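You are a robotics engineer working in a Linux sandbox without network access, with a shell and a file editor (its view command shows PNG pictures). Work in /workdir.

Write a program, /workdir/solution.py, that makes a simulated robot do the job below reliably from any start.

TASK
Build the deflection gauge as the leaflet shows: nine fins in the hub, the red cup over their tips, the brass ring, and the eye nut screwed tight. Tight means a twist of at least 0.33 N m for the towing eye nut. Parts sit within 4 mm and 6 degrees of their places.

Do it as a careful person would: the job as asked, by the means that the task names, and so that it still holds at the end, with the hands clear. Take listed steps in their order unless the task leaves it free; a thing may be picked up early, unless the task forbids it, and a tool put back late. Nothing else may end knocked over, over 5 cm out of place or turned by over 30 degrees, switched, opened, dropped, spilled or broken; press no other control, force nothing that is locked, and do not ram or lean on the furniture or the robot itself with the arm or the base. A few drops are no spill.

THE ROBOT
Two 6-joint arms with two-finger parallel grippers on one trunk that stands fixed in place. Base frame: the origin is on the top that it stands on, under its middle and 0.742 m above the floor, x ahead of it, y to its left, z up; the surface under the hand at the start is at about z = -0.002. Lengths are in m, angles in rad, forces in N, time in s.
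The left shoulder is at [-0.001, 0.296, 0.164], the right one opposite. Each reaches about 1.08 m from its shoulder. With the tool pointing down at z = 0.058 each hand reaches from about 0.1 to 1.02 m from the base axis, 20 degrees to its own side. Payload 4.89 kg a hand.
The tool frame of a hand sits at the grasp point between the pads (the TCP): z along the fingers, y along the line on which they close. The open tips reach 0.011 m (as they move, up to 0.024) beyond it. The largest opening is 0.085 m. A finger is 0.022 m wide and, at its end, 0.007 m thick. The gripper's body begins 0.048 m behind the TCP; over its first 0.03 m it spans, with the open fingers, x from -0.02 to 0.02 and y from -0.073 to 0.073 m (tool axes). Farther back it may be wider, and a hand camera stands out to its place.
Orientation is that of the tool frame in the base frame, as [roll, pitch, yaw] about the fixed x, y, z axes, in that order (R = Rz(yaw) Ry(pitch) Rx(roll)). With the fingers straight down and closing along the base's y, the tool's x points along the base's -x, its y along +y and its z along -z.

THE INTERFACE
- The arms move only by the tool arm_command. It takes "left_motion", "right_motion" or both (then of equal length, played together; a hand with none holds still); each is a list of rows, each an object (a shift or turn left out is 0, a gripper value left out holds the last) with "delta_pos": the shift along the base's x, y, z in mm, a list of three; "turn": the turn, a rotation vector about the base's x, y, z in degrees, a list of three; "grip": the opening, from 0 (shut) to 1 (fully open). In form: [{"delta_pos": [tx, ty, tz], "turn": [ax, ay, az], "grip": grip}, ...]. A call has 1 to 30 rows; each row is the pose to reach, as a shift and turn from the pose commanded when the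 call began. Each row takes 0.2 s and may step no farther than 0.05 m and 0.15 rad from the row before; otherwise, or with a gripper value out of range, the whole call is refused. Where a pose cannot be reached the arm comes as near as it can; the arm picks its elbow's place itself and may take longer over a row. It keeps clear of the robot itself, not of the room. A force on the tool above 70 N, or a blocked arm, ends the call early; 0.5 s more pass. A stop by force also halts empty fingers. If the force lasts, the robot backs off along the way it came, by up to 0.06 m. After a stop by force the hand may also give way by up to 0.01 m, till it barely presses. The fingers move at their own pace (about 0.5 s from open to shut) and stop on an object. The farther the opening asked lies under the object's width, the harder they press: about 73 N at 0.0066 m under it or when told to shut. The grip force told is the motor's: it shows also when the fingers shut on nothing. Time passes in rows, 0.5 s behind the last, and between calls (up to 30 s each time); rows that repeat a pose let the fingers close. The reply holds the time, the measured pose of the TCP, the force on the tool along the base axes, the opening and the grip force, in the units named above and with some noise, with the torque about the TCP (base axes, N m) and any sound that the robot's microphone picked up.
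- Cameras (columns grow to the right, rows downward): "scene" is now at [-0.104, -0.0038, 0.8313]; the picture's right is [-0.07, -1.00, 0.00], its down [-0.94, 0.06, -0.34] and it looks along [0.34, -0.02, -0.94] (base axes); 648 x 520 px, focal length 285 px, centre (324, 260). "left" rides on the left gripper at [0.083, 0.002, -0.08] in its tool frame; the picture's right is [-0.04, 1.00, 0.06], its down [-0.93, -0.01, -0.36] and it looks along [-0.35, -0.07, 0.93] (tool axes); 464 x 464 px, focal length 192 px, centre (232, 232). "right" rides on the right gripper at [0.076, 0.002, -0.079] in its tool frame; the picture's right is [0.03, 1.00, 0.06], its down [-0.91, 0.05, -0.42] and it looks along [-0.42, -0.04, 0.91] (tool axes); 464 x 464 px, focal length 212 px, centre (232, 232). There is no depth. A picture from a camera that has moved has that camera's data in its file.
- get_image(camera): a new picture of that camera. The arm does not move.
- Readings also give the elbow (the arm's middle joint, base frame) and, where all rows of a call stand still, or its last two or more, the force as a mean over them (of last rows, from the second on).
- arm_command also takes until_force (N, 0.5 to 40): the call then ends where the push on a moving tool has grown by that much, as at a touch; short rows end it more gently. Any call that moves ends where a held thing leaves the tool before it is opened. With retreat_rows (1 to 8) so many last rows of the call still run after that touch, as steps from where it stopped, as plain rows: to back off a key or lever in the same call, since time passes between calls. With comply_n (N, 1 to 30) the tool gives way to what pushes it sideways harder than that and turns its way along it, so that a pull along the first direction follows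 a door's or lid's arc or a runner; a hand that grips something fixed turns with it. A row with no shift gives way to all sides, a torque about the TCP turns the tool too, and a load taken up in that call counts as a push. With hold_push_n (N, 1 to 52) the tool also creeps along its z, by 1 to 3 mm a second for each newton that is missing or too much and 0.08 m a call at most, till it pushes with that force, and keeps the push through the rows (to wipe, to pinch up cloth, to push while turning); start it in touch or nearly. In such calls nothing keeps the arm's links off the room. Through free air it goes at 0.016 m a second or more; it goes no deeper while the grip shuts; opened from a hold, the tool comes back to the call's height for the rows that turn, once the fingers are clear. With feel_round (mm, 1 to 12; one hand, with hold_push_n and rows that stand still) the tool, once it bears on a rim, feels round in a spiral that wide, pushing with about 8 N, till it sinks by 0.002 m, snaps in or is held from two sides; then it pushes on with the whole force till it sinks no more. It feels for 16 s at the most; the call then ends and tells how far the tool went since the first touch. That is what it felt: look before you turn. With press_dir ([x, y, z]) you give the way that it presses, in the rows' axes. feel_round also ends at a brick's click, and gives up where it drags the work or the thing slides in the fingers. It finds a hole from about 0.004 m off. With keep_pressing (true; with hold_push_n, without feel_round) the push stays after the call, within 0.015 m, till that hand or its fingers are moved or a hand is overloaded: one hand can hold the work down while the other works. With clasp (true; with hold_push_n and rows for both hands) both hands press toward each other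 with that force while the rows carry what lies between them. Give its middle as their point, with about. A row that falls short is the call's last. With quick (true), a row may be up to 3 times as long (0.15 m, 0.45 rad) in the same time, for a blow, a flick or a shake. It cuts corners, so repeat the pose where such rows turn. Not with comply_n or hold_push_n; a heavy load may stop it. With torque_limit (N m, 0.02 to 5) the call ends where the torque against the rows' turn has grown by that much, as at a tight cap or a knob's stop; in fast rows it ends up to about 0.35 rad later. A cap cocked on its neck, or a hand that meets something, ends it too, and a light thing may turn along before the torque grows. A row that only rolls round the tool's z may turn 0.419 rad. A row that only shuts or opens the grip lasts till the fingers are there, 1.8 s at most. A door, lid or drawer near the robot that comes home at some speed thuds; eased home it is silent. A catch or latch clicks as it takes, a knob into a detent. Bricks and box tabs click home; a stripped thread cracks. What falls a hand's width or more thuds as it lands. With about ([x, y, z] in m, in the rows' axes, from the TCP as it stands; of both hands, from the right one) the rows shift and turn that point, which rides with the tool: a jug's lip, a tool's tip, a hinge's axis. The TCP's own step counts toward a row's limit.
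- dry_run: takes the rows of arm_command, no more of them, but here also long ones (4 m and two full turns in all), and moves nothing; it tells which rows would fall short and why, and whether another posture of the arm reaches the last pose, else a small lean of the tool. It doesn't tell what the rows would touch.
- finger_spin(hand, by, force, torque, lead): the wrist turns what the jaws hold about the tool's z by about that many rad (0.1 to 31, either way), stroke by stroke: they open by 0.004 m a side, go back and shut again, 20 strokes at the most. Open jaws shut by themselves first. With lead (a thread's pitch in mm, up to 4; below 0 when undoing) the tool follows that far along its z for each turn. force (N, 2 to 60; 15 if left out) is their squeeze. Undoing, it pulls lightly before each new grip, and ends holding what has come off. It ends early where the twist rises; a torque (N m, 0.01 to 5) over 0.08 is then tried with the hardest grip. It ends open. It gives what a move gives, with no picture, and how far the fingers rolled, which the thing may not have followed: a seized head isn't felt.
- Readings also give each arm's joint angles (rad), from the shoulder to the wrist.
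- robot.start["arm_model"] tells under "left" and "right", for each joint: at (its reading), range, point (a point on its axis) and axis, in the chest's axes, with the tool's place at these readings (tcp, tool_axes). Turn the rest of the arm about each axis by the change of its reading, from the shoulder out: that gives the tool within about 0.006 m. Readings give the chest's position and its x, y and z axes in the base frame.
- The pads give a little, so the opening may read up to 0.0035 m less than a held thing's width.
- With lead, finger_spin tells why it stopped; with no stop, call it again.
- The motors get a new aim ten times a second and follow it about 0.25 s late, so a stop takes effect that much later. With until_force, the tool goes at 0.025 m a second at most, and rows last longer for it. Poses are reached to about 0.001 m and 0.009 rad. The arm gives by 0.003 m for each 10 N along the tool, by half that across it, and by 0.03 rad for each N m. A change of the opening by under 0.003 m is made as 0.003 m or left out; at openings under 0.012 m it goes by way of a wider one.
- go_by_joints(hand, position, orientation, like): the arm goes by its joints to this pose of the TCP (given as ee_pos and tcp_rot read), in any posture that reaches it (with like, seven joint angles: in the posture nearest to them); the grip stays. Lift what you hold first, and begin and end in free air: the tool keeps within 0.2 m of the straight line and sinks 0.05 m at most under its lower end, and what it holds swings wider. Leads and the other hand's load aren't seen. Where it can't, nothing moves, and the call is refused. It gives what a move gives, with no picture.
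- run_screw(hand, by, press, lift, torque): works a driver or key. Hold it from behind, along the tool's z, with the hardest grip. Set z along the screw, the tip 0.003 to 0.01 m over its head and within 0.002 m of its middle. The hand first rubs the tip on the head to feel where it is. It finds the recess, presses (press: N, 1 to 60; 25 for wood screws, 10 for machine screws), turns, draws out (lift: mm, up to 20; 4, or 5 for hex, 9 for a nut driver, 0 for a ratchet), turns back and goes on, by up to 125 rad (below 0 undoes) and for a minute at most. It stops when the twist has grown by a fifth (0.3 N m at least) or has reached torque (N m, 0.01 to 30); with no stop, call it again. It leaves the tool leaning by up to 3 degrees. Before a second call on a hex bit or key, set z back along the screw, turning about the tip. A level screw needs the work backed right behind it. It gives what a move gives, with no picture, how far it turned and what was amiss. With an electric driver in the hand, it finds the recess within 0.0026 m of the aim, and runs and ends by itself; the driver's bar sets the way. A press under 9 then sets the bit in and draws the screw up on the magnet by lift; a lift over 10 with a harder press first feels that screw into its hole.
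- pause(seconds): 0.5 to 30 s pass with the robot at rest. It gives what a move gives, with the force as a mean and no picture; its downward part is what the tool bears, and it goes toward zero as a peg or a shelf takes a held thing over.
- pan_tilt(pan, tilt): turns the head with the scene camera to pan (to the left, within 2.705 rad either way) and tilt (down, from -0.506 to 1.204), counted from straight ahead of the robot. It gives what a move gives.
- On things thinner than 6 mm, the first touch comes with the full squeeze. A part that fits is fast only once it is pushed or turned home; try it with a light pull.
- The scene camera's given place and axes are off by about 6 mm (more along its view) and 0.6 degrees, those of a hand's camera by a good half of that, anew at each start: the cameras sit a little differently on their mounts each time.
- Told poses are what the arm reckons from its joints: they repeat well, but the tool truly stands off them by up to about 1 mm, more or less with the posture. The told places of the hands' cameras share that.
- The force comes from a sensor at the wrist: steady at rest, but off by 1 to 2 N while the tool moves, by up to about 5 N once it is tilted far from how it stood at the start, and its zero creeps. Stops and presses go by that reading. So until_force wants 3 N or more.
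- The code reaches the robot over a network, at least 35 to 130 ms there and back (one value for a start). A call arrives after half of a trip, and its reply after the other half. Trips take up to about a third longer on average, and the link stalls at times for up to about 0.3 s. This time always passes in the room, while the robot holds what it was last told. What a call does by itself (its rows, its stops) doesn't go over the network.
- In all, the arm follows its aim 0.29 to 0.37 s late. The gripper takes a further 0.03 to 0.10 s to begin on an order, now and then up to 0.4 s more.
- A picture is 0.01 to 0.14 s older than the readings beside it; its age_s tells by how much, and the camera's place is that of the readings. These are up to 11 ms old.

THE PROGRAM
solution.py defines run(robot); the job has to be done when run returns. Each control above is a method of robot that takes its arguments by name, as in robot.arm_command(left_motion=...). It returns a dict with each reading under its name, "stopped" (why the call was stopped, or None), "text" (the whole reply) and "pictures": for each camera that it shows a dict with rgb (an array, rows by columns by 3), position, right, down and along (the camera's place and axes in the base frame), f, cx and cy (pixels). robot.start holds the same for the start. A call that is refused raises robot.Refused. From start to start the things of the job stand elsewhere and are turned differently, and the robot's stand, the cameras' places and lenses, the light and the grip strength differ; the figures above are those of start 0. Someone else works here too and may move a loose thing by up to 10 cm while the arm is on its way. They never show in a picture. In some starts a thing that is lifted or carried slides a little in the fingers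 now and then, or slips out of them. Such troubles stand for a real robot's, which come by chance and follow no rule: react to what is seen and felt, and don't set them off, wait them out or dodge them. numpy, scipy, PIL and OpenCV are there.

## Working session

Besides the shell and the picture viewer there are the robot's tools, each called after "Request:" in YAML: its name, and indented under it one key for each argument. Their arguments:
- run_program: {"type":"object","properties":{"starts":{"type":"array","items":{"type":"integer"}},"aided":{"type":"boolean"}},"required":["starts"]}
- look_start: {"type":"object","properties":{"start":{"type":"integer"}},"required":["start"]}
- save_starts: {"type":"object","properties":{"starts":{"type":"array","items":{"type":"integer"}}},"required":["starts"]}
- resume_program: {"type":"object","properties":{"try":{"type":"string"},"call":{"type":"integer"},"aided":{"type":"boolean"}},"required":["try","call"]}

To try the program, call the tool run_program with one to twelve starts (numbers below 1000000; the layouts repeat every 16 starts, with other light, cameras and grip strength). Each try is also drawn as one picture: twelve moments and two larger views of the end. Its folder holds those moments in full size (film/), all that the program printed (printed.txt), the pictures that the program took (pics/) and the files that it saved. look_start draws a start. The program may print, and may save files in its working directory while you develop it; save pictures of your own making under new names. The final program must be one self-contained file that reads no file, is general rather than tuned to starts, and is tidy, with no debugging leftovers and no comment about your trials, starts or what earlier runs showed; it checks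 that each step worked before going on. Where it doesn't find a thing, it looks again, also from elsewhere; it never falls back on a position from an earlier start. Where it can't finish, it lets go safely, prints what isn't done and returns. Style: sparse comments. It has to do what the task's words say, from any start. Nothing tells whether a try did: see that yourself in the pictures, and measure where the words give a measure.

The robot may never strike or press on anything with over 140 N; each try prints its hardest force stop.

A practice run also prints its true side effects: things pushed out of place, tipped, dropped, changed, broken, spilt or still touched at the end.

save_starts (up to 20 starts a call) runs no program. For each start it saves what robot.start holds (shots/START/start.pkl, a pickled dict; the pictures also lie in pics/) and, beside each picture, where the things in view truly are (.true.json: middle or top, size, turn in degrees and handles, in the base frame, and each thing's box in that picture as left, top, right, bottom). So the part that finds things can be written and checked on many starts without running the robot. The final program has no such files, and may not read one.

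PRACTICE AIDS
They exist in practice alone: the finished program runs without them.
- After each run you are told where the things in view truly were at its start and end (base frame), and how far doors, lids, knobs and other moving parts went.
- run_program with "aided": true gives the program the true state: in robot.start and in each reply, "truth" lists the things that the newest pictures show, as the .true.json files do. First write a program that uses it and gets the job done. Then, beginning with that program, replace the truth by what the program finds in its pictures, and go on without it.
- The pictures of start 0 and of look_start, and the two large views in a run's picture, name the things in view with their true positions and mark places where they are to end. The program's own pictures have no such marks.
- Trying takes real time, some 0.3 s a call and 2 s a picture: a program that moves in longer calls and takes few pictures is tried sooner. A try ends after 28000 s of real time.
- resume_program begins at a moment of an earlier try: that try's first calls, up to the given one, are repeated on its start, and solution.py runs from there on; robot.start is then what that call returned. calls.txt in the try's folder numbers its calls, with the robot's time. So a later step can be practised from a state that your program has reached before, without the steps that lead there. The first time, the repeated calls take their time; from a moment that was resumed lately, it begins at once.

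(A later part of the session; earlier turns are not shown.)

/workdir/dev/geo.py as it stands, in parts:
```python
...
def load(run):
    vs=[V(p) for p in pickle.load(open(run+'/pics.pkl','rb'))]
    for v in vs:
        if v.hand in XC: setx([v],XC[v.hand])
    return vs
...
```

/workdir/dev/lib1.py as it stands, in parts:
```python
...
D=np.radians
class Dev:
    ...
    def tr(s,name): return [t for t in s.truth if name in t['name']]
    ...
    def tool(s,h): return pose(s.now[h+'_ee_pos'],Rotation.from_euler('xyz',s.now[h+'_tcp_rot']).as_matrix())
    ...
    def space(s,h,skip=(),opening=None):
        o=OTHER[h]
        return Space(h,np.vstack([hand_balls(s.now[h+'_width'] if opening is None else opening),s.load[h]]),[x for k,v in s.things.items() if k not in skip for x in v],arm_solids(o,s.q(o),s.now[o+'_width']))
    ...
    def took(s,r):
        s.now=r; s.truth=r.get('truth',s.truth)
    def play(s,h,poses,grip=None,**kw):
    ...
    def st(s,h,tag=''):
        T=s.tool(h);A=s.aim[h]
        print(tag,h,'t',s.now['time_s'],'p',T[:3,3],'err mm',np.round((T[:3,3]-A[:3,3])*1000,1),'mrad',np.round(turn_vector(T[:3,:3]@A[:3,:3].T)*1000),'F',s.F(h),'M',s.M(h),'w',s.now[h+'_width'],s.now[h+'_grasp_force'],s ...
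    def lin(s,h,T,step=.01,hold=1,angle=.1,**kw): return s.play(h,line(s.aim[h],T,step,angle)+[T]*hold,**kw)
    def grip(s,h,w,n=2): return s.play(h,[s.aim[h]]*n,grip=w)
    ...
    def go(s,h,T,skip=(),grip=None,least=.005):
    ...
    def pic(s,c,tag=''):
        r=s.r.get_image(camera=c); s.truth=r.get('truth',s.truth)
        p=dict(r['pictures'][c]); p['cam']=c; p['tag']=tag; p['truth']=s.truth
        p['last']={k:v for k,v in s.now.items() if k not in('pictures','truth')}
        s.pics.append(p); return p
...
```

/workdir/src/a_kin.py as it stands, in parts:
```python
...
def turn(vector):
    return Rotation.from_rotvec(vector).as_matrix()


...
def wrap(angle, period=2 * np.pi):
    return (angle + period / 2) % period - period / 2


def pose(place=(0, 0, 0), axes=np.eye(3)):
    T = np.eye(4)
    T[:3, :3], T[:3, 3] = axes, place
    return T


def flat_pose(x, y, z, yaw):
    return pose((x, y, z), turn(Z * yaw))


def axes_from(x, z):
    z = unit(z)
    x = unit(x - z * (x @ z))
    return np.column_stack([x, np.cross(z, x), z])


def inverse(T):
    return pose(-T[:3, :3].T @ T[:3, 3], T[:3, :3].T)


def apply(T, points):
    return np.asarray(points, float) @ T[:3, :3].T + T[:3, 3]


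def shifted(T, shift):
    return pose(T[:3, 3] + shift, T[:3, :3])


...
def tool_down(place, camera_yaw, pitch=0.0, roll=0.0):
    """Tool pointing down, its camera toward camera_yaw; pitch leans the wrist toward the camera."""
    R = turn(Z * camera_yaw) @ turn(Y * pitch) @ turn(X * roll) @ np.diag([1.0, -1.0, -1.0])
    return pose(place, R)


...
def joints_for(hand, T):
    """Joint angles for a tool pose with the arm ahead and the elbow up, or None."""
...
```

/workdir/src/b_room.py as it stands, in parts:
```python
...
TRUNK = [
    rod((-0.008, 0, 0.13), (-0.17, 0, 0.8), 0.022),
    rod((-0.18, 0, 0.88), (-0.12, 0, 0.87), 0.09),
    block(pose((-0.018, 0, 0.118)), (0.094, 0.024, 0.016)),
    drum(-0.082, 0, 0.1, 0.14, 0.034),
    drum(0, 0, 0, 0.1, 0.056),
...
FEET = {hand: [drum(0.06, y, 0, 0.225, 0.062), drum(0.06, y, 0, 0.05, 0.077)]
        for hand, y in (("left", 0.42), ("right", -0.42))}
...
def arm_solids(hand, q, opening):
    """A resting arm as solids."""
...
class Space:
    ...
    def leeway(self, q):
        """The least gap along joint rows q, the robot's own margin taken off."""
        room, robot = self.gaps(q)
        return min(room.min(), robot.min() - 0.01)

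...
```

```bash
cd /workdir && cat dev/lib1.py dev/e4.py dev/mk.sh; echo ------; cat dev/e5.py
```

```text
import pickle,time
np.set_printoptions(precision=4,suppress=True,linewidth=200)
D=np.radians
class Dev:
    def __init__(s,robot):
        s.r=robot; s.now=robot.start; s.aim={h:s.tool(h) for h in HANDS}; s.pics=[]; s.rng=np.random.default_rng(0)
        s.load={h:np.zeros((0,4)) for h in HANDS}; s.things={}; s.truth=robot.start.get('truth',[]); s.z=-0.002; s.log=[]
        s.from_truth()
    def tr(s,name): return [t for t in s.truth if name in t['name']]
    def from_truth(s):
        s.things={'table':[block(pose((0,0,s.z-.05)),(2,2,.05))]+PLATES,'wall':[block(pose((.85,0,.5)),(.1,2,1))]}
        n=0
        for i,t in enumerate(s.truth):
            T=flat_pose(*t['centre'],D(t['yaw'])); h=np.array(t['size'])/2
            if t['name']=='gauge fin':
                k=h[2]/.08
                s.things['fin',n]=[block(T,(h[0],h[1],.035*k)),block(T@pose((-.01*k,0,0)),(.02*k,h[1],.055*k)),block(T@pose((-.025*k,0,0)),(.005*k,h[1],.08*k))]
                if t['foot_top_z'][0]<s.z+.0095: s.things['rack',n]=[block(T@pose((-.015,0,-.071)),(.037,.025,.017))]
                n+=1
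            elif 'hub' in t['name']:
                s.z=t['foot_top_z'][0]
                s.things['hub']=[drum(*t['centre'][:2],s.z,s.z+.035,h[0]),drum(*t['centre'][:2],s.z,t['foot_top_z'][1],.012)]
            elif 'nut' in t['name']: s.things['nut']=[drum(*t['centre'][:2],0,.03,.035)]
            elif t['name']=='leaflet':
                s.things['leaflet']=[block(T@pose((0,k*h[1]/2,0),turn(X*k*np.arctan2(h[1],2*h[2]))),(h[0],.004,np.hypot(h[1],2*h[2])/2)) for k in(-1,1)]
            else: s.things[t['name'].split()[-1]]=[block(T,h)]
    def tool(s,h): return pose(s.now[h+'_ee_pos'],Rotation.from_euler('xyz',s.now[h+'_tcp_rot']).as_matrix())
    def q(s,h): return np.delete(s.now[h+'_joint angles'],2)
    def F(s,h): return np.array(s.now[h+'_contact_force'])
    def M(s,h): return np.array(s.now[h+'_moment'])
    def space(s,h,skip=(),opening=None):
        o=OTHER[h]
        return Space(h,np.vstack([hand_balls(s.now[h+'_width'] if opening is None else opening),s.load[h]]),[x for k,v in s.things.items() if k not in skip for x in v],arm_solids(o,s.q(o),s.now[o+'_width']))
    def rows(s,h,poses,grip=None):
        A=s.aim[h]
        rows=[{'delta_pos':((T[:3,3]-A[:3,3])*1000).tolist(),'turn':np.degrees(turn_vector(T[:3,:3]@A[:3,:3].T)).tolist()} for T in poses]
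        last=np.zeros(3)
        for r in rows:
            v=np.array(r['turn']); last=min((v+k*360*unit(v) for k in(-1,0,1)),key=lambda w:np.linalg.norm(w-last)); r['turn']=last.tolist()
        if grip is not None:
            for r in rows: r['grip']=float(np.clip(grip/.085,0,1))
        return rows
    def took(s,r):
        s.now=r; s.truth=r.get('truth',s.truth)
    def play(s,h,poses,grip=None,**kw):
        poses=list(poses)
        while poses:
            n=next((k for k,T in enumerate(poses[:30]) if gap(T,s.aim[h])[1]>2.9),30)
            part,poses=poses[:n],poses[n:]
            s.took(s.r.arm_command(**{h+'_motion':s.rows(h,part,grip)},**kw))
            s.aim[h]=part[-1]
            if s.now['stopped']:
                print('  STOP',s.now['stopped']); s.aim[h]=s.tool(h); return False
            if (not poses and gap(s.aim[h],s.tool(h))[0]>.004) or 'hold_push_n' in kw or 'comply_n' in kw:
                print('  resync',gap(s.aim[h],s.tool(h)),s.extra()); s.aim[h]=s.tool(h)
        return True
    def extra(s): return [l for l in s.now['text'].split('\n') if not l.startswith(('left_','right_','time_s','chest','head','left joints','right joints'))]
    def st(s,h,tag=''):
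        T=s.tool(h);A=s.aim[h]
        print(tag,h,'t',s.now['time_s'],'p',T[:3,3],'err mm',np.round((T[:3,3]-A[:3,3])*1000,1),'mrad',np.round(turn_vector(T[:3,:3]@A[:3,:3].T)*1000),'F',s.F(h),'M',s.M(h),'w',s.now[h+'_width'],s.now[h+'_grasp_force'],s.extra() or '')
    def lin(s,h,T,step=.01,hold=1,angle=.1,**kw): return s.play(h,line(s.aim[h],T,step,angle)+[T]*hold,**kw)
    def grip(s,h,w,n=2): return s.play(h,[s.aim[h]]*n,grip=w)
    def poses(s,h,corners):
        out=[]
        for a,b in zip(corners,corners[1:]):
            n=2
            while True:
                t=np.linspace(0,1,n+1); t=.4*t+.6*t*t*(3-2*t)
                T=chain(h,a+(b-a)*t[:,None])[1]
                g=np.array([gap(A,B) for A,B in zip(T,T[1:])]).max(0)
                k=max(g[0]/.046,g[1]/.14)
                if k<=1: break
                n=max(n+1,int(n*k))
            out+=list(T[1:])+[T[-1]]
        return out
    def go(s,h,T,skip=(),grip=None,least=.005):
        q=joints_for(h,T); sp=s.space(h,skip)
        if q is None or sp.leeway(q)<least: return False
        c=sp.path(s.q(h),q,s.rng)
        if c is None: print('  no path'); return False
        P=s.poses(h,c); k=-(-len(P)//30)
        r=s.r.dry_run(**{h+'_motion':s.rows(h,P[::-1][::k][::-1])})
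        if 'every row' not in r['text']: print('  dry',r['text'],'lee',sp.leeway(np.vstack([np.linspace(a,b,30) for a,b in zip(c,c[1:])]))); return False
        return s.play(h,P,grip)
    def pic(s,c,tag=''):
        r=s.r.get_image(camera=c); s.truth=r.get('truth',s.truth)
        p=dict(r['pictures'][c]); p['cam']=c; p['tag']=tag; p['truth']=s.truth
        p['last']={k:v for k,v in s.now.items() if k not in('pictures','truth')}
        s.pics.append(p); return p
    def look(s,h,target,az,el,dist,tag='',skip=(),least=.012):
        d=np.array([np.cos(D(az))*np.cos(D(el)),np.sin(D(az))*np.cos(D(el)),np.sin(D(el))])
        cam=np.array(target)+d*dist; sp=s.space(h,skip); c=[]
        for roll in np.arange(0,2*np.pi,np.pi/12):
            R=turn(d*roll)@axes_from(np.array([.3,.2,.9]),-d)
            T=pose(cam-R@[.08,0,-.083],R); q=joints_for(h,T)
            if q is not None and sp.leeway(q)>least: c.append((joint_travel(q,s.q(h)),roll,T))
        for _,_,T in sorted(c)[:3]:
            if s.go(h,T,skip):
                s.took(s.r.pause(seconds=.5)); s.pic(h,tag); return True
        print('cannot look',h,tag,az,el,dist,len(c)); return False
    def save(s): pickle.dump(s.pics,open('pics.pkl','wb')); pickle.dump(s.log,open('log.pkl','wb'))
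def run(robot):
    b=Dev(robot)
    try: main(b)
    finally: b.save()
def feas(b,h,poses,skip,op):
    sp=b.space(h,skip,op); sp.robot=TRUNK+FEET[OTHER[h]]; q=sp.straight(poses)
    return -1 if q is None else sp.leeway(q)
def park(b,o,poses):
    h=OTHER[o]; Q=np.array([joints_for(h,T) for T in poses]); c,r=arm_balls(h,Q,hand_balls(.05))
    def clear(q): return (solid_distances(c,arm_solids(o,q,.085))-r[:,None]).min()
    if clear(b.q(o))>.06: return
    sp=b.space(o); C=[]
    for q1 in np.arange(-1.2,2.3,.2):
        for q2,q3 in((-.3,1.5),(-.7,1.7),(0,1.0),(-.4,1.0)):
            q=np.array([q1,q2,q3,q2+q3,1.57,b.q(o)[5]*.9])
            if sp.leeway(q)>.012: C.append((-min(clear(q),.08)*20+joint_travel(q,b.q(o)),q))
    for _,q in sorted(C,key=lambda c:c[0])[:8]:
        if b.go(o,tool_at(o,q)): print('  parked',o,q,clear(q)); return
def near(b,name,p): return min(b.tr(name),key=lambda t:np.linalg.norm(np.array(t['centre'])-p))
def brief(t): return t['centre'],t['yaw'],t['tilt']
def main(b):
    t=b.tr('hub')[0]; s=t['size'][2]/.213; z=t['foot_top_z'][0]; hub=np.array([*t['centre'][:2],z]); hy=t['yaw']-90
    fins={i:flat_pose(*t['centre'],D(t['yaw']))@pose((-.03*s,0,-.08*s)) for i,t in enumerate(b.tr('gauge fin'))}
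    for k in range(9):
        S=flat_pose(*hub,D(hy+40*k))@pose((.0143*s,0,.008*s)); C=[]
        for i,F in fins.items():
            for h in HANDS:
                G=tool_down((.034*s,0,.135*s),0)
                C.append((min(feas(b,h,[F@G,shifted(F@G,Z*.08)],[('fin',i)],.016),feas(b,h,[S@G,shifted(S@G,Z*.08)],[],.016),.004)+1e-4*np.linalg.norm(F[:3,3]-SHOULDER*MIRROR[h]),i,h))
        l,i,h=max(C); F=fins.pop(i); print('fin',k,i,h,round(l,4))
        park(b,OTHER[h],[F@G,shifted(F@G,Z*.08),S@G,shifted(S@G,Z*.08)])
        assert b.go(h,shifted(F@G,Z*.07),grip=.016)
        b.lin(h,F@G); b.grip(h,0,3); b.lin(h,shifted(F@G,Z*.05)); del b.things['fin',i]
        b.load[h]=np.array([[*apply(inverse(G),(x*s,0,zz*s)),.008] for x,zz in [(.006,zz) for zz in np.arange(.006,.16,.015)]+[(.025,.03),(.04,.05),(.054,.065),(.054,.085),(.054,.105)]])
        A=S@pose((.03,0,.04))@G
        assert b.go(h,A,least=0)
        t=near(b,'gauge fin',apply(b.tool(h),(0,0,.055))); e=apply(G@inverse(b.tool(h)),t['centre'])-np.array([.03,0,.08])*s
        if np.linalg.norm(e)>.0015 or t['tilt']: print('  SLID',e,t); G=pose(-e*[1,0,1])@G
        b.lin(h,shifted(S@G,Z*.04),hold=2)
        b.lin(h,shifted(S@G,-Z*.004),step=.002,until_force=4); d=(b.tool(h)[2,3]-(S@G)[2,3])*1000
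        print('  depth',round(d,1),b.F(h),b.M(h))
        if d>3:
            p=b.tool(h)[:3,3]
            b.play(h,[b.aim[h]]*2,hold_push_n=8,feel_round=3); print('  moved',S[:3,:3].T@(b.tool(h)[:3,3]-p)*1000,b.F(h),b.M(h),b.now['time_s'])
        b.grip(h,.016); b.lin(h,shifted(b.aim[h],Z*.07)); b.load[h]=np.zeros((0,4))
        print('  ',brief(near(b,'gauge fin',apply(S,(.03,0,.08)))),apply(S,(.03*s,0,.08*s)),brief(b.tr('hub')[0]))
        b.things['in',k]=[block(S@pose((.03*s,0,.085*s)),(.03*s,.0025,.03*s)),block(S@pose((.012*s,0,.08*s)),(.012*s,.0025,.07*s))]
    print('CALL fins done',b.now['time_s'])
    for name,c,hz,seat in(('cup',[.03,.274],.0205,.155),('ring',[.173,-.309],.002,.186)):
        C=[]; c=np.array([*c,z])
        for h in HANDS:
            for yaw in range(0,360,15):
                for pitch in(0,-25,25):
                    T=tool_down(c+Z*(hz+.011*abs(np.sin(D(pitch)))),D(yaw),D(pitch))@pose((0,0,-.0232))
                    l=feas(b,h,[T,shifted(T,Z*.06)],[name,'table'],.05)
                    if l>.003: C.append((abs(pitch)-min(l,.03)*100-(30 if name=='cup' and h=='left' else 0),h,yaw,pitch,T))
        _,h,yaw,pitch,T=min(C,key=lambda c:c[0]); print(name,h,yaw,pitch); park(b,OTHER[h],[T,shifted(T,Z*.06),tool_down(hub+Z*.25,np.pi)])
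        assert b.go(h,shifted(T,Z*.06),grip=.05)
        b.pic(h,name); b.lin(h,T); b.grip(h,0,3); b.st(h,'shut'); b.pic(h,name); b.lin(h,shifted(T,Z*.06)); b.things.pop(name,None)
        b.load[h]=np.array([[0,0,.025,.033]])
        for yaw in range(0,360,30):
            S=flat_pose(*(hub+Z*seat),D(yaw))@pose(-c)@T
            if feas(b,h,[S,shifted(S,Z*.08)],list(b.things)[1:],.04)>.01 and b.go(h,shifted(S,Z*(.25-seat)),least=0): break
        b.lin(h,shifted(S,Z*(.216-seat))); b.pic(h,name); b.st(h,'over')
        b.lin(h,shifted(S,-Z*.006),step=.003,until_force=6); print('  depth',(b.tool(h)[2,3]-S[2,3])*1000); b.st(h,'down'); print(b.tr(name))
        b.play(h,[b.aim[h]]*8,hold_push_n=10,press_dir=[0,0,-1]); print('  depth',(b.tool(h)[2,3]-S[2,3])*1000); b.st(h,'push'); b.pic(h,name)
        b.grip(h,.05); b.lin(h,shifted(b.aim[h],Z*.07)); b.load[h]=np.zeros((0,4)); b.pic(h,name); print(b.tr(name))
    for az,el,d in((0,10,.12),(60,30,.12),(100,50,.16)): b.look(h,hub+Z*.17,az,el,d,'stack')
#!/bin/bash
cat src/a_kin.py src/b_room.py dev/lib1.py "$@" > solution.py
------
def main(b):
    h='right'; T=b.tool(h); b.st(h); b.pic(h,'x')
    t=min(b.tr('gauge fin'),key=lambda t:np.linalg.norm(np.array(t['centre'])-T[:3,3])); print(t, apply(inverse(T),t['centre']))
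```

```bash
cd /workdir && cat dev/cal.py dev/geo.py dev/sheet.py dev/e3.py; cat runs/012_start0/printed.txt | tail -30 | cut -c1-330; tail -12 runs/012_start0/calls.txt | cut -c1-200
```

```text
import pickle,sys,time
exec(open('src/a_kin.py').read())
np.set_printoptions(precision=3,suppress=True,linewidth=200)
class V:
    def __init__(s,p):
        s.p=p;s.hand=p['cam'];s.rgb=p['rgb'];s.f=p['f'];s.c=np.array([p['cx'],p['cy']])-.5
        u,_,vt=np.linalg.svd(np.column_stack([p['right'],p['down'],p['along']]))
        s.told=pose(p['position'],u@vt); s.T=s.told; s.k=0; s.f0=s.f; s.c0=s.c
    def project(s,P):
        c=(np.asarray(P,float)-s.T[:3,3])@s.T[:3,:3]; n=c[...,:2]/np.maximum(c[...,2:],1e-3)
        return s.c+s.f*n*(1+s.k*np.minimum((n**2).sum(-1,keepdims=True),4))
    def ray(s,px):
        n=(np.asarray(px,float)-s.c)/s.f; m=n
        for _ in range(3 if s.k else 0): m=n/(1+s.k*(m**2).sum(-1,keepdims=True))
        return np.concatenate([m,np.ones_like(m[...,:1])],-1)@s.T[:3,:3].T
    def onz(s,px,z):
        d=s.ray(px); return s.T[:3,3]+d*((z-s.T[2,3])/d[...,2:])
def matches(views,z,cell=.0015,half=13,reach=8):
    xs,ys=np.arange(-.15,.7,cell),np.arange(-.6,.6,cell)
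    G=np.stack([*np.meshgrid(xs,ys,indexing='ij'),np.full((len(xs),len(ys)),z)],-1)
    maps=[]
    for v in views:
        px=v.project(G).astype(np.float32)
        g=np.log(cv2.cvtColor(v.rgb,cv2.COLOR_RGB2GRAY).astype(np.float32)+10)
        o=cv2.remap(g,px[...,0],px[...,1],cv2.INTER_CUBIC)
        ok=(px.min(-1)>2)&(px[...,0]<461)&(px[...,1]<262)&(unit(v.T[:3,3]-G)[...,2]>.55)
        o=cv2.GaussianBlur(o,(0,0),.8)-cv2.GaussianBlur(o,(0,0),4)
        ok=cv2.erode(ok.astype(np.uint8),np.ones((2*half+9,)*2,np.uint8),borderValue=0)
        maps.append((o,ok))
    out=[];m=half+reach
    for a,b in itertools.combinations(range(len(views)),2):
        A,B=[],[]
        for i in range(m,len(xs)-m,20):
            for j in range(m,len(ys)-m,20):
                if not(maps[a][1][i,j] and maps[b][1][i,j]): continue
                r=cv2.matchTemplate(maps[b][0][i-m:i+m+1,j-m:j+m+1],maps[a][0][i-half:i+half+1,j-half:j+half+1],cv2.TM_CCOEFF_NORMED)
                k,l=np.unravel_index(r.argmax(),r.shape)
                if r[k,l]<.75 or min(k,l)==0 or max(k,l)==2*reach: continue
                n=r[k-1:k+2,l-1:l+2].astype(float)
                xy=(n[2,2]+n[0,0]-n[0,2]-n[2,0])/4
                H=-np.array([[n[2,1]-2*n[1,1]+n[0,1],xy],[xy,n[1,2]-2*n[1,1]+n[1,0]]])
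                if np.linalg.eigvalsh(H)[0]<.03: continue
                d=np.linalg.solve(H,[(n[2,1]-n[0,1])/2,(n[1,2]-n[1,0])/2])+(k-reach,l-reach)
                A.append(G[i,j]);B.append(G[i,j]+np.append(d*cell,0))
        if A: out.append((a,b,views[a].project(np.array(A)),views[b].project(np.array(B))))
    return out
def setx(views,x):
    for v in views:
        v.T=v.told@pose(x[:3],turn(x[3:6])); v.f=v.f0*(1+x[7]); v.k=x[8]; v.c=v.c0+x[9:11]*100
def calib(views,free,z=-.005,x=None):
    x=np.zeros(11);x[6]=z
    for it in range(3):
        setx(views,x);M=matches(views,x[6],reach=8 if it==0 else 3)
        def res(y):
            x[free]=y;setx(views,x)
            return np.concatenate([(views[a].onz(A,x[6])-views[b].onz(B,x[6]))[:,:2].ravel() for a,b,A,B in M])*1000
        for sc in(2,.3):
            r=optimize.least_squares(res,x[free].copy(),loss='cauchy',f_scale=sc,x_scale=.01)
            e=res(r.x)
    print('n',len(e)//2,'med',round(np.median(np.abs(e)),3),'inl',round(np.mean(np.abs(e)<.6),2),'x',x*1000)
    return x
if __name__=='__main__':
    P=pickle.load(open(sys.argv[1]+'/pics.pkl','rb'))
    for h in HANDS:
        vs=[V(p) for p in P if p['cam']==h and p['tag']=='survey']
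        for free in(range(7),range(8),range(9),range(11)):
            t=time.time();calib(vs,list(free))
        print(time.time()-t)
import sys
exec(open('dev/cal.py').read().split("if __name__")[0])
XC={'left':np.array([-1.309,-1.15,1.187,2.204,-1.687,4.012,-1.942,0,0,0,0])/1000,'right':np.array([4.597,0.313,5.611,-2.183,-6.674,-1.173,-2.798,0,0,0,0])/1000}
def load(run):
    vs=[V(p) for p in pickle.load(open(run+'/pics.pkl','rb'))]
    for v in vs:
        if v.hand in XC: setx([v],XC[v.hand])
    return vs
def ortho(v,o,ex,ey,xr,yr,K=6,grid=10):
    xs=np.arange(xr[0],xr[1],1/K);ys=np.arange(yr[1],yr[0],-1/K)
    G=np.array(o)+xs[None,:,None]*np.array(ex)/1000+ys[:,None,None]*np.array(ey)/1000
    px=v.project(G).astype(np.float32);im=cv2.remap(v.rgb,px[...,0],px[...,1],cv2.INTER_CUBIC)
    for x in range(-(-xr[0]//grid)*grid,xr[1],grid):
        for y in range(-(-yr[0]//grid)*grid,yr[1],grid):
            cv2.drawMarker(im,(int((x-xr[0])*K),int((yr[1]-y)*K)),(0,255,255) if x and y else (255,0,255),cv2.MARKER_CROSS,5)
    return im
def side(v,o,xr,yr,K=6):
    d=unit((v.T[:3,3]-o)*[1,1,0]); return ortho(v,o,np.cross(Z,d),Z,xr,yr,K)
def show(ims):
    h=max(i.shape[0] for i in ims)
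    cv2.imwrite('dev/a.png',np.hstack([np.pad(i,((0,h-i.shape[0]),(0,0),(0,0))) for i in ims])[...,::-1])
import sys,pickle,numpy as np,cv2
# sheet.py run tags|indices cols scale [crop]
P=pickle.load(open(sys.argv[1]+'/pics.pkl','rb')); tags=sys.argv[2].split(','); cols=int(sys.argv[3]); K=float(sys.argv[4])
box=[int(x) for x in sys.argv[5].split(',')] if len(sys.argv)>5 else [0,0,464,464]
ims=[]
for i,p in enumerate(P):
    if p['tag'] in tags or str(i) in tags or tags==['all']:
        im=cv2.resize(p['rgb'][box[1]:box[3],box[0]:box[2]],None,fx=K,fy=K,interpolation=cv2.INTER_CUBIC if K>1 else cv2.INTER_AREA)
        cv2.putText(im,f"{i} {p['cam'][0]} {p['tag']}",(3,14),0,.5,(255,0,255),1); ims.append(im)
while len(ims)%cols: ims.append(ims[0]*0)
cv2.imwrite('dev/a.png',np.vstack([np.hstack(ims[i:i+cols]) for i in range(0,len(ims),cols)])[...,::-1])
def main(b):
    h='left'; hub=np.array([.1882,.0333,-.002])
    G=tool_down(hub+[0,0,.178],D(0))
    assert b.go(h,shifted(G,Z*.08),grip=.05)
    b.lin(h,G); b.took(b.r.pause(seconds=1));b.st(h,'at')
    b.grip(h,0,3); b.st(h,'shut'); b.pic(h,'shut')
    b.lin(h,shifted(G,Z*.01),step=.002,until_force=25); b.took(b.r.pause(seconds=1)); b.st(h,'lift'); print(b.tr('hub'))
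    G2=tool_down(hub+[.08,-.02,.178],D(-50))
    if b.F(h)[2]>-20:
        b.lin(h,shifted(G2,Z*.01)); b.lin(h,shifted(G2,-Z*.003),step=.001,until_force=6); b.st(h,'set')
    b.grip(h,.05); b.lin(h,shifted(b.aim[h],Z*.08)); b.pic(h,'done'); print(b.tr('hub'))
    b.things['hub']=[drum(.268,.013,0,.035,.05),drum(.268,.013,0,.215,.012)]
    # nut
    h='right'; t=b.tr('nut')[0] if b.tr('nut') else {'centre':[.306,-.37,.008]}
    vs=[]
    for az,el,d in((0,89,.16),(-60,60,.13),(30,60,.13)): b.look(h,t['centre'],az,el,d,'nut')
    # cup
    h='left'; c=np.array([.03,.274,.02]); sp=b.space(h,('cup',),.06); C=[]
    for yaw in range(0,360,15):
        for pitch in(-45,-35,-25,25,35,45):
            T=tool_down(c,D(yaw),D(pitch))@pose((0,0,-.018)); q=joints_for(h,T)
            if q is not None: C.append((sp.leeway(q),yaw,pitch,T))
    C.sort(key=lambda c:-c[0]); print([c[:3] for c in C[:8]])
    b.grip(h,.06)
    for l,_,_,T in C[:8]:
        if b.go(h,T@pose((0,0,-.07))): break
    b.lin(h,T); b.st(h,'at'); b.pic(h,'cup'); b.grip(h,0,3); b.st(h,'shut'); b.pic(h,'cup')
    b.lin(h,T@pose((0,0,-.07))); del b.things['cup']; b.load[h]=np.array([[0,0,.025,.033]])
    b.go(h,tool_down((.27,.0,.40),np.pi/2,D(55))); b.st(h,'up')
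    c=b.tr('cup'); b.pic(h,'cup'); c=b.tr('cup')[0]; print(c)
    for az,el,d in((-90,0,.13),(-70,-10,.13),(-110,-20,.13)): b.look('right',c['centre'],az,el,d,'under')
    b.go('right',tool_down((.45,-.4,.35),np.pi))
    b.go(h,T@pose((0,0,-.07))); b.lin(h,T,until_force=5); b.grip(h,.06); b.lin(h,T@pose((0,0,-.07)))
  resync (np.float64(0.02194128528596263), np.float64(0.012521335846006013)) ['the left tool went since the first touch: [-0.0008, -0.001, -0.0006]']
  moved [  1.2996   0.3479 -21.9   ] [1.8 0.7 5.8] [ 0.36 -0.6   0.01] 332.9
   ([0.152, 0.011, 0.086], -153.0, 0) [0.1495 0.0129 0.086 ] ([0.192, 0.032, 0.104], -23.0, 0)
CALL fins done 337.0
cup left 240 25
shut left t 344.6 p [0.0245 0.2655 0.042 ] err mm [-0.6 -0.  -2.2] mrad [-18.   7.  16.] F [-1.2 -0.1  0.7] M [-0.02 -0.09 -0.08] w 0.0352 72.8 
over left t 351.3 p [0.1834 0.0247 0.2575] err mm [-0.7  0.2 -2.7] mrad [-22.   5.  20.] F [-1.5 -0.3 -0.4] M [-0.01 -0.13 -0.08] w 0.0352 72.0 
  STOP stopped in row 14 (left hand): the force on the tool changed by as much as was asked; the commanded pose now lies on the row's line, as far along as the tool got
  depth 25.024858461602044
down left t 354.8 p [0.1839 0.0242 0.2242] err mm [0. 0. 0.] mrad [0. 0. 0.] F [-0.2 -1.3  0.4] M [ 0.03 -0.19 -0.1 ] w 0.0352 72.6 ["stopped in row 14 (left hand): the force on the tool changed by as much as was asked; the commanded pose now lies on the row's line, as far along as the tool got"]
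[{'name': 'red fin cup', 'centre': [0.189, 0.033, 0.196], 'size': [0.061, 0.061, 0.031], 'yaw': 112.0, 'tilt': 0, 'foot_top_z': [0.18, 0.212]}]
  resync (np.float64(0.002360084744241186), np.float64(0.009979887967148698)) []
  depth 23.024858461602044
push left t 357.1 p [0.185  0.0236 0.2222] err mm [0. 0. 0.] mrad [0. 0. 0.] F [ 3.9 -2.8  7.5] M [ 0.16 -0.38 -0.09] w 0.0352 72.5 
  resync (np.float64(0.004528796749689707), np.float64(0.012037599084714301)) []
[{'name': 'red fin cup', 'centre': [0.192, 0.032, 0.172], 'size': [0.061, 0.061, 0.031], 'yaw': 112.0, 'tilt': 0, 'foot_top_z': [0.156, 0.187]}]
ring left 15 0
  parked right [ 1.8   -0.3    1.5    1.2    1.57   1.071] 0.04745389699935913
shut left t 378.3 p [ 0.1735 -0.3091  0.0237] err mm [ 0.5 -0.1  0.5] mrad [-2. -6. -2.] F [-0.1 -0.3  0.9] M [ 0.02 -0.01  0.  ] w 0.0373 72.5 
over left t 385.4 p [0.1895 0.0323 0.2395] err mm [ 0.5 -0.7  0.3] mrad [-2. -6. -2.] F [-0.9 -0.4 -0.5] M [ 0.05 -0.12  0.02] w 0.0373 72.8 
  STOP stopped in row 11 (left hand): the force on the tool changed by as much as was asked; the commanded pose now lies on the row's line, as far along as the tool got
  depth 7.800000000000002
down left t 388.2 p [0.1898 0.0325 0.217 ] err mm [0. 0. 0.] mrad [0. 0. 0.] F [ 0.8 -1.2  0.3] M [ 0.09 -0.09  0.01] w 0.0373 72.3 ["stopped in row 11 (left hand): the force on the tool changed by as much as was asked; the commanded pose now lies on the row's line, as far along as the tool got"]
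[{'name': 'brass thrust ring', 'centre': [0.189, 0.032, 0.196], 'size': [0.037, 0.037, 0.01], 'yaw': 40.0, 'tilt': 0, 'foot_top_z': [0.191, 0.202]}]
  resync (np.float64(0.004333589736004087), np.float64(0.0040000000000000036)) []
  depth 3.700000000000009
push left t 390.5 p [0.1912 0.0326 0.2129] err mm [0. 0. 0.] mrad [0. 0. 0.] F [5.  1.6 9.5] M [ 0.06 -0.09  0.02] w 0.0373 72.1 
[{'name': 'brass thrust ring', 'centre': [0.191, 0.032, 0.192], 'size': [0.037, 0.037, 0.01], 'yaw': 40.0, 'tilt': 0, 'foot_top_z': [0.187, 0.198]}]
cannot look left stack 0 10 0.12 0
  resync (np.float64(0.0042644659800662316), np.float64(0.003315660742963249)) []
159 390.6 s get_image
160 392.2 s arm_command
161 394.7 s arm_command
162 394.8 s get_image
163 394.9 s dry_run
164 399.8 s arm_command
165 400.8 s pause
166 400.9 s get_image
167 401.0 s dry_run
168 404.7 s arm_command
169 405.7 s pause
170 405.8 s get_image
```

View /workdir/start0/pics/000_scene.png

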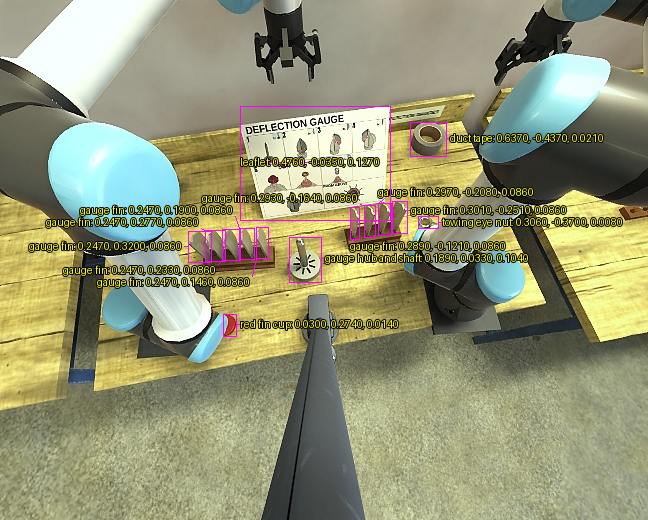

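```bash
cd /workdir && python3 dev/sheet.py runs/007_start0 all 5 0.8 && ls runs/007_start0 && cat runs/007_start0/printed.txt | cut -c1-300 | head -40
```

```text
calls.txt
film
film.png
log.pkl
pics
pics.pkl
printed.txt
solution.py
at left t 11.6 p [0.1884 0.0332 0.1763] err mm [ 0.2 -0.1  0.3] mrad [-2. -3.  2.] F [-0.5 -0.6  0.6] M [ 0.09 -0.06  0.01] w 0.0504 0.1 
shut left t 13.1 p [0.1884 0.0333 0.1764] err mm [0.2 0.  0.4] mrad [-2. -2.  2.] F [-0.5  1.   0.1] M [-0.24 -0.05  0.01] w 0.0207 71.6 
  resync (np.float64(0.005503635162326811), np.float64(0.0032450226221644018)) []
lift left t 16.8 p [0.188  0.0333 0.1806] err mm [0.  0.  0.1] mrad [0. 0. 0.] F [ -0.2  -0.2 -18.3] M [ 0.03 -0.03 -0.01] w 0.0207 72.0 
[{'name': 'gauge hub and shaft', 'centre': [0.189, 0.033, 0.109], 'size': [0.096, 0.096, 0.213], 'yaw': -23.0, 'tilt': 0, 'foot_top_z': [0.002, 0.215]}]
  resync (np.float64(0.013813399291991789), np.float64(0.13972863325704238)) ['left hand out of reach, approached as far as the arm can: row 8 (row 8: joint 6 at its end (1 is at the shoulder); short by 0.004 m and 0.035 rad)']
  resync (np.float64(0.020131815616083917), np.float64(0.1311324896821694)) ['left hand out of reach, approached as far as the arm can: row 5 (row 5: joint 6 at its end (1 is at the shoulder); short by 0.004 m and 0.017 rad)']
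set left t 20.7 p [0.255  0.0132 0.1882] err mm [0. 0. 0.] mrad [0. 0. 0.] F [ -0.5  -0.2 -17.7] M [-0.04 -0.06  0.  ] w 0.0207 71.8 ['left hand out of reach, approached as far as the arm can: row 5 (row 5: joint 6 at its end (1 is at the shoulder); short by 0.004 m and 0.017 rad)']
[{'name': 'gauge hub and shaft', 'centre': [0.255, 0.016, 0.104], 'size': [0.096, 0.096, 0.213], 'yaw': -68.0, 'tilt': 0, 'foot_top_z': [-0.002, 0.211]}]
[(np.float64(0.016743174642324447), 45, -25), (np.float64(0.016743174642324447), 60, -25), (np.float64(0.016743174642324447), 225, 25), (np.float64(0.016743174642324447), 240, 25), (np.float64(0.016743174642324447), 255, 25), (np.float64(0.016743174642324447), 270, 25), (np.float64(0.016743174642324
at left t 49.1 p [0.025  0.2687 0.037 ] err mm [0.4 0.1 0.7] mrad [ 2.  3. -2.] F [-1.1 -0.8  0.4] M [ 0.06 -0.07 -0.03] w 0.06 0.1 
shut left t 50.7 p [0.0244 0.2676 0.0399] err mm [-0.2 -1.   3.6] mrad [-3.  1. -4.] F [-0.3 -2.2  9.9] M [-0.1   0.12  0.06] w 0.0352 72.8 
up left t 58.4 p [0.2707 0.0002 0.3998] err mm [ 0.7  0.2 -0.2] mrad [ 2.  2. -7.] F [ 1.6 -1.1 -1.4] M [ 0.08  0.16 -0.15] w 0.0352 72.3 
{'name': 'red fin cup', 'centre': [0.271, -0.024, 0.387], 'size': [0.061, 0.061, 0.031], 'yaw': 175.0, 'tilt': 80, 'foot_top_z': [0.345, 0.43]}
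cannot look right under -90 0 0.13 0
  STOP stopped in row 9 (left hand): the force on the tool changed by as much as was asked; the commanded pose now lies on the row's line, as far along as the tool got
```

View /workdir/dev/a.png

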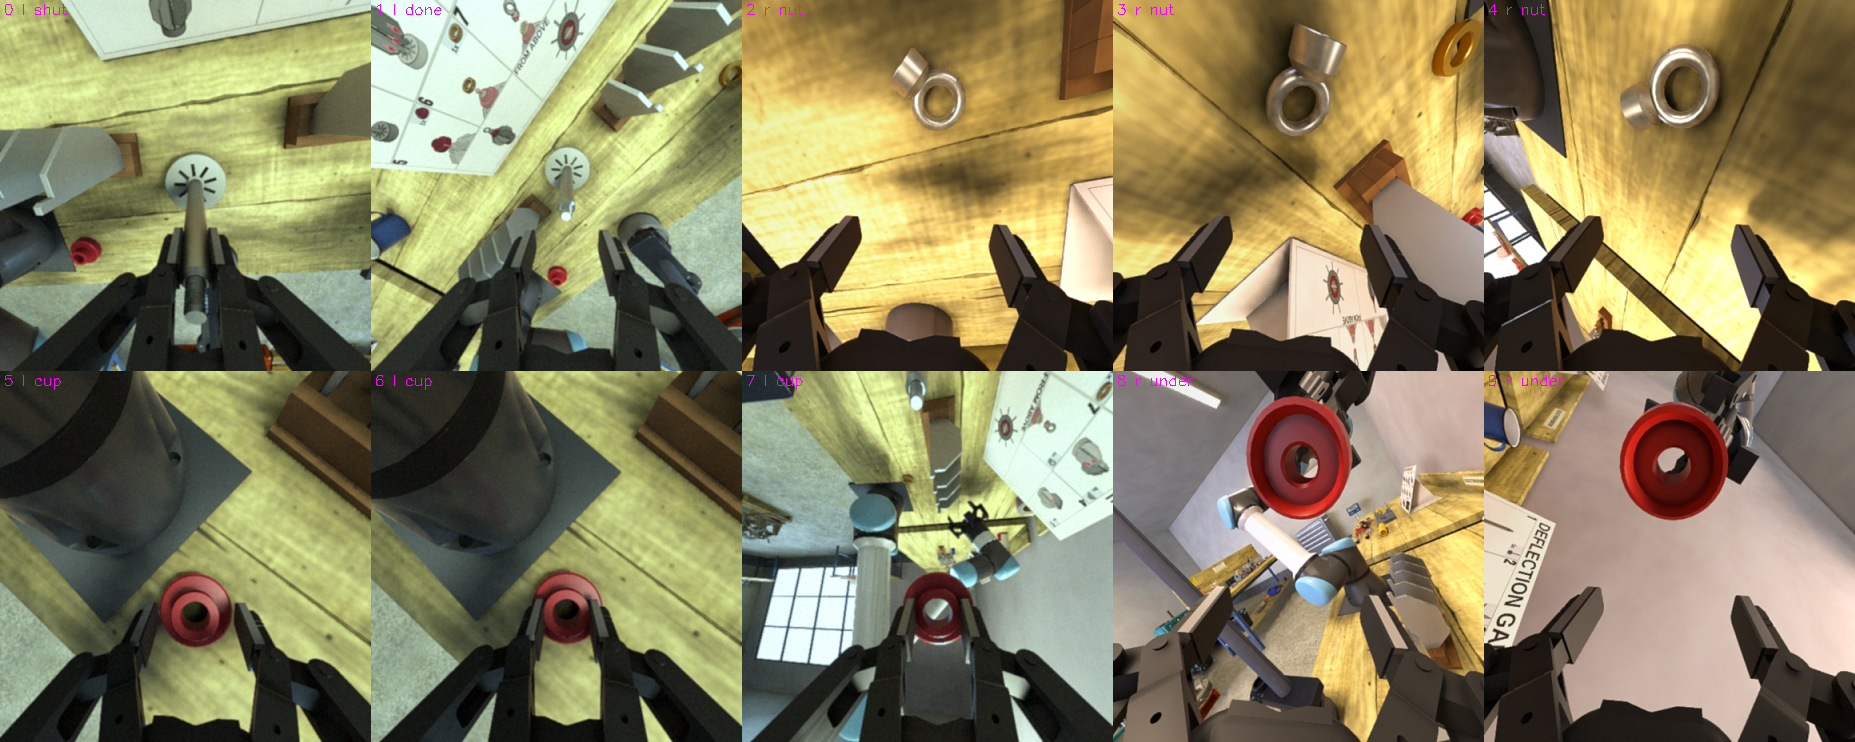

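```bash
cd /workdir && cat > dev/e6.py <<'EOF'
def handover(b,g,t,Gg,Gt):
    C=[]
    for p in itertools.product((.2,.28),(-.08,0,.08),(.33,.4)):
        for az in(-30,0,30):
            for el in(30,45,60):
                sg=1 if t=='left' else -1
                zn=turn(Z*D(az))@np.array([0,sg*np.cos(D(el)),np.sin(D(el))]); N=pose(p,axes_from(Z,zn))
                for G in Gt:
                    qg,qt,qa=joints_for(g,N@Gg),joints_for(t,N@G),joints_for(t,N@G@pose((0,0,-.08)))
                    if qg is None or qt is None or qa is None: continue
                    sp=b.space(g); sp.robot=TRUNK+FEET[t]; s2=b.space(t); s2.robot=TRUNK+FEET[g]+arm_solids(g,qg,.03)[:-2]
                    C.append((min(sp.leeway(qg),s2.leeway([qt,qa]),.03)-.002*max(abs(qg[5]),abs(qt[5])),N,G,p,az,el))
    c=max(C,key=lambda c:c[0]); print(len(C),c[0],c[3:]); return c[1],c[2]
def nut(b): print('   ',[(t['centre'],t['yaw'],t['tilt'],t['foot_top_z']) for t in b.tr('nut')+b.tr('hub')])
def main(b):
    hub=np.array([.1885,.0333,-.002])
    zn=np.array([np.cos(D(42))*np.cos(D(13)),np.sin(D(42))*np.cos(D(13)),-np.sin(D(13))])
    N=pose((.306,-.370,.008),axes_from(Z,zn))@pose((0,0,-.0302))
    Gg=pose((.018,0,.006),axes_from(-Z,-X)); Gt=[pose((0,0,.024+.024),axes_from(k*Y,-Z)) for k in(-1,1)]
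    g,t='right','left'
    print(joints_for(g,N@Gg))
    assert b.go(g,shifted(N@Gg,Z*.07),grip=.045)
    b.pic(g,'above'); b.lin(g,N@Gg); b.grip(g,0,3); b.st(g,'shut'); b.pic(g,'shut'); b.lin(g,shifted(N@Gg,Z*.07)); del b.things['nut']
    b.load[g]=np.array([[*apply(inverse(Gg),(0,0,.036)),.024]])
    N,G=handover(b,g,t,Gg,Gt)
    assert b.go(t,N@G@pose((0,0,-.1)),grip=.03)
    assert b.go(g,N@Gg)
    b.pic(g,'giver'); b.pic(t,'taker'); nut(b); print(apply(N,(0,0,.0302)))
    b.lin(t,N@G@pose((0,0,-.05)));b.pic(t,'taker')
    b.lin(t,N@G); b.st(t,'at'); b.pic(t,'taker'); b.grip(t,0,3); b.st(t,'both'); b.st(g,'both')
    b.grip(g,.045); b.lin(g,b.aim[g]@pose((0,0,-.08))); b.st(t,'mine'); b.pic(t,'held'); b.pic(g,'given'); nut(b)
    b.load[g]=np.zeros((0,4)); b.load[t]=np.array([[0,0,.036,.02]])
    assert b.go(g,tool_down((.3,-.45,.35),np.pi))
    h=t
    def at(yaw,z): return flat_pose(*(hub+Z*z),yaw)@G
    Q=[(joints_for(h,at(y,.24)),y) for y in np.arange(0,6.28,.1)]
    q,y0=max([x for x in Q if x[0] is not None and abs(x[0][5])<2.8],key=lambda x:x[0][5]*np.sign(wrap(Q[11][0][5]-Q[12][0][5])*-1) if Q[11][0] is not None and Q[12][0] is not None else x[0][5])
    print(q,joints_for(h,at(y0-.5,.24)))
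    assert b.go(h,at(y0,.25),least=0)
    b.lin(h,at(y0,.222)); b.pic(h,'over'); nut(b); b.st(h,'over')
    b.lin(h,at(y0,.2),step=.001,until_force=4); b.st(h,'touch'); nut(b)
    b.play(h,[b.aim[h]]*2,hold_push_n=8,feel_round=3); b.st(h,'felt'); b.pic(h,'felt'); nut(b)
    for k in range(5):
        A=b.aim[h]
        b.play(h,[A@pose(axes=turn(Z*.2*i)) for i in (1,2,3,4,5,5)],hold_push_n=6,torque_limit=.3); b.st(h,'turn'); nut(b)
    b.pic(h,'turned'); nut(b)
    A=b.aim[h]; b.lin(h,shifted(A,Z*.005),step=.001,hold=2); b.st(h,'pull'); nut(b); b.lin(h,A); 
    for k in range(2):
        b.took(b.r.finger_spin(hand=h,by=31,lead=2,torque=.1)); b.aim[h]=b.tool(h); b.st(h,'spun'); b.pic(h,'spun'); nut(b)
EOF
dev/mk.sh dev/e6.py
```

```text
(no output)
```

Request:
run_program:
  starts: [0]
  aided: true

```text
start 0: the program ran to its end; ended at 199 s after 43 calls; force stops 0; side effects: mandrel eye is still touched; picture: runs/013_start0/film.png
truly, at the start (base frame, m): gauge hub and shaft middle [0.189, 0.033, 0.104], turned -23.0 degrees; gauge fin middle [0.247, 0.32, 0.086], turned 0.0 degrees; gauge fin middle [0.247, 0.277, 0.086], turned 0.0 degrees; gauge fin middle [0.247, 0.233, 0.086], turned 0.0 degrees; gauge fin middle [0.247, 0.19, 0.086], turned 3.0 degrees; gauge fin middle [0.247, 0.146, 0.086], turned 0.0 degrees; gauge fin middle [0.289, -0.121, 0.086], turned 5.0 degrees; gauge fin middle [0.293, -0.164, 0.086], turned 5.0 degrees; gauge fin middle [0.297, -0.208, 0.086], turned 5.0 degrees; gauge fin middle [0.301, -0.251, 0.086], turned 5.0 degrees; red fin cup middle [0.03, 0.274, 0.014], turned 112.0 degrees; towing eye nut middle [0.306, -0.37, 0.008], turned 132.0 degrees; leaflet middle [0.476, -0.035, 0.127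], turned -85.0 degrees; duct tape middle [0.637, -0.437, 0.021], turned 59.0 degrees; lid middle [0.669, -0.814, 0.146], turned -69.0 degrees; penetrating oil can middle [0.669, -0.814, 0.076], turned -69.0 degrees
truly, at the end (base frame, m): gauge hub and shaft middle [0.187, 0.035, 0.104], turned -25.0 degrees; gauge fin middle [0.247, 0.32, 0.086], turned 0.0 degrees; gauge fin middle [0.247, 0.277, 0.086], turned 0.0 degrees; gauge fin middle [0.247, 0.233, 0.086], turned 0.0 degrees; gauge fin middle [0.247, 0.19, 0.086], turned 3.0 degrees; gauge fin middle [0.247, 0.146, 0.086], turned 0.0 degrees; gauge fin middle [0.289, -0.121, 0.086], turned 5.0 degrees; gauge fin middle [0.293, -0.164, 0.086], turned 5.0 degrees; gauge fin middle [0.297, -0.208, 0.086], turned 5.0 degrees; gauge fin middle [0.301, -0.251, 0.086], turned 5.0 degrees; red fin cup middle [0.03, 0.274, 0.014], turned 112.0 degrees; brass thrust ring middle [0.173, -0.309, 0.003], turned 39.0 degrees; towing eye nut middle [0.187, 0.035, 0.236], turned -19.0 degrees; wooden fin holder middle [0.232, 0.233, 0.015], turned -90.0 degrees; leaflet middle [0.476, -0.035, 0.127], turned -85.0 degrees; wooden fin holder middle [0.279, -0.187, 0.015], turned -85.0 degrees
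 []
turn left t 60.7 p [0.1898 0.0339 0.2567] err mm [0. 0. 0.] mrad [0. 0. 0.] F [-1.4  1.5  5.1] M [0.09 0.23 0.02] w 0.0099 72.5 
    [([0.19, 0.034, 0.237], -130.0, 0, [0.207, 0.268]), ([0.19, 0.034, 0.104], -22.0, 0, [-0.002, 0.211])]
  resync (np.float64(9.999999999998899e-05), np.float64(0.003512496119126723)) []
turn left t 62.5 p [0.1897 0.0339 0.2567] err mm [0. 0. 0.] mrad [0. 0. 0.] F [-1.2  1.8  4.9] M [0.03 0.25 0.04] w 0.0099 72.9 
    [([0.19, 0.034, 0.237], 173.0, 0, [0.206, 0.268]), ([0.19, 0.034, 0.104], -22.0, 0, [-0.002, 0.211])]
  resync (np.float64(0.00033166247903550764), np.float64(0.002000591044772682)) []
turn left t 64.4 p [0.1898 0.034  0.2564] err mm [0. 0. 0.] mrad [0. 0. 0.] F [-1.9  0.3  5.4] M [ 0.31 -0.04  0.05] w 0.0099 73.0 
    [([0.19, 0.034, 0.237], 115.0, 0, [0.206, 0.268]), ([0.19, 0.034, 0.104], -22.0, 0, [-0.002, 0.211])]
  resync (np.float64(0.00042426406871193576), np.float64(0.004069220765462891)) []
turn left t 66.3 p [0.1897 0.0341 0.256 ] err mm [0. 0. 0.] mrad [0. 0. 0.] F [-2.8  0.9  7.5] M [ 0.48 -0.38  0.03] w 0.0099 72.9 
    [([0.19, 0.034, 0.237], 58.0, 0, [0.206, 0.267]), ([0.19, 0.034, 0.104], -22.0, 0, [-0.002, 0.211])]
  resync (np.float64(0.0007681145747868746), np.float64(0.004483867566330019)) []
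turn left t 68.1 p [0.1904 0.034  0.2557] err mm [0. 0. 0.] mrad [0. 0. 0.] F [-3.4 -0.8  6.4] M [-0.04 -0.55  0.05] w 0.0099 72.9 
    [([0.191, 0.034, 0.236], 1.0, 0, [0.206, 0.267]), ([0.19, 0.034, 0.104], -22.0, 0, [-0.002, 0.211])]
    [([0.191, 0.034, 0.236], 1.0, 0, [0.206, 0.267]), ([0.19, 0.034, 0.104], -22.0, 0, [-0.002, 0.211])]
  resync (np.float64(0.004902040391510418), np.float64(0.003467563405045773)) []
pull left t 71.3 p [0.1905 0.0339 0.2558] err mm [0. 0. 0.] mrad [0. 0. 0.] F [ 0.1 -0.6 -7. ] M [-0.15 -0.62  0.  ] w 0.0099 72.2 
    [([0.191, 0.034, 0.236], 1.0, 0, [0.206, 0.267]), ([0.19, 0.034, 0.104], -22.0, 0, [-0.002, 0.211])]
spun left t 136.3 p [0.1889 0.0338 0.2512] err mm [0. 0. 0.] mrad [0. 0. 0.] F [-0.5 -0.2 -0.2] M [ 0.01 -0.06 -0.01] w 0.0163 0.2 ['fingers rolled: 16.057', 'strokes: 6']
    [([0.189, 0.034, 0.236], -19.0, 0, [0.205, 0.267]), ([0.189, 0.034, 0.104], -23.0, 0, [-0.002, 0.211])]
spun left t 199.0 p [0.1868 0.035  0.249 ] err mm [0. 0. 0.] mrad [0. 0. 0.] F [-0.3 -0.6  0.6] M [ 0.04 -0.08  0.  ] w 0.0163 0.1 ['fingers rolled: 15.708', 'strokes: 6']
    [([0.187, 0.035, 0.236], -19.0, 0, [0.205, 0.267]), ([0.187, 0.035, 0.104], -25.0, 0, [-0.002, 0.211])]
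```

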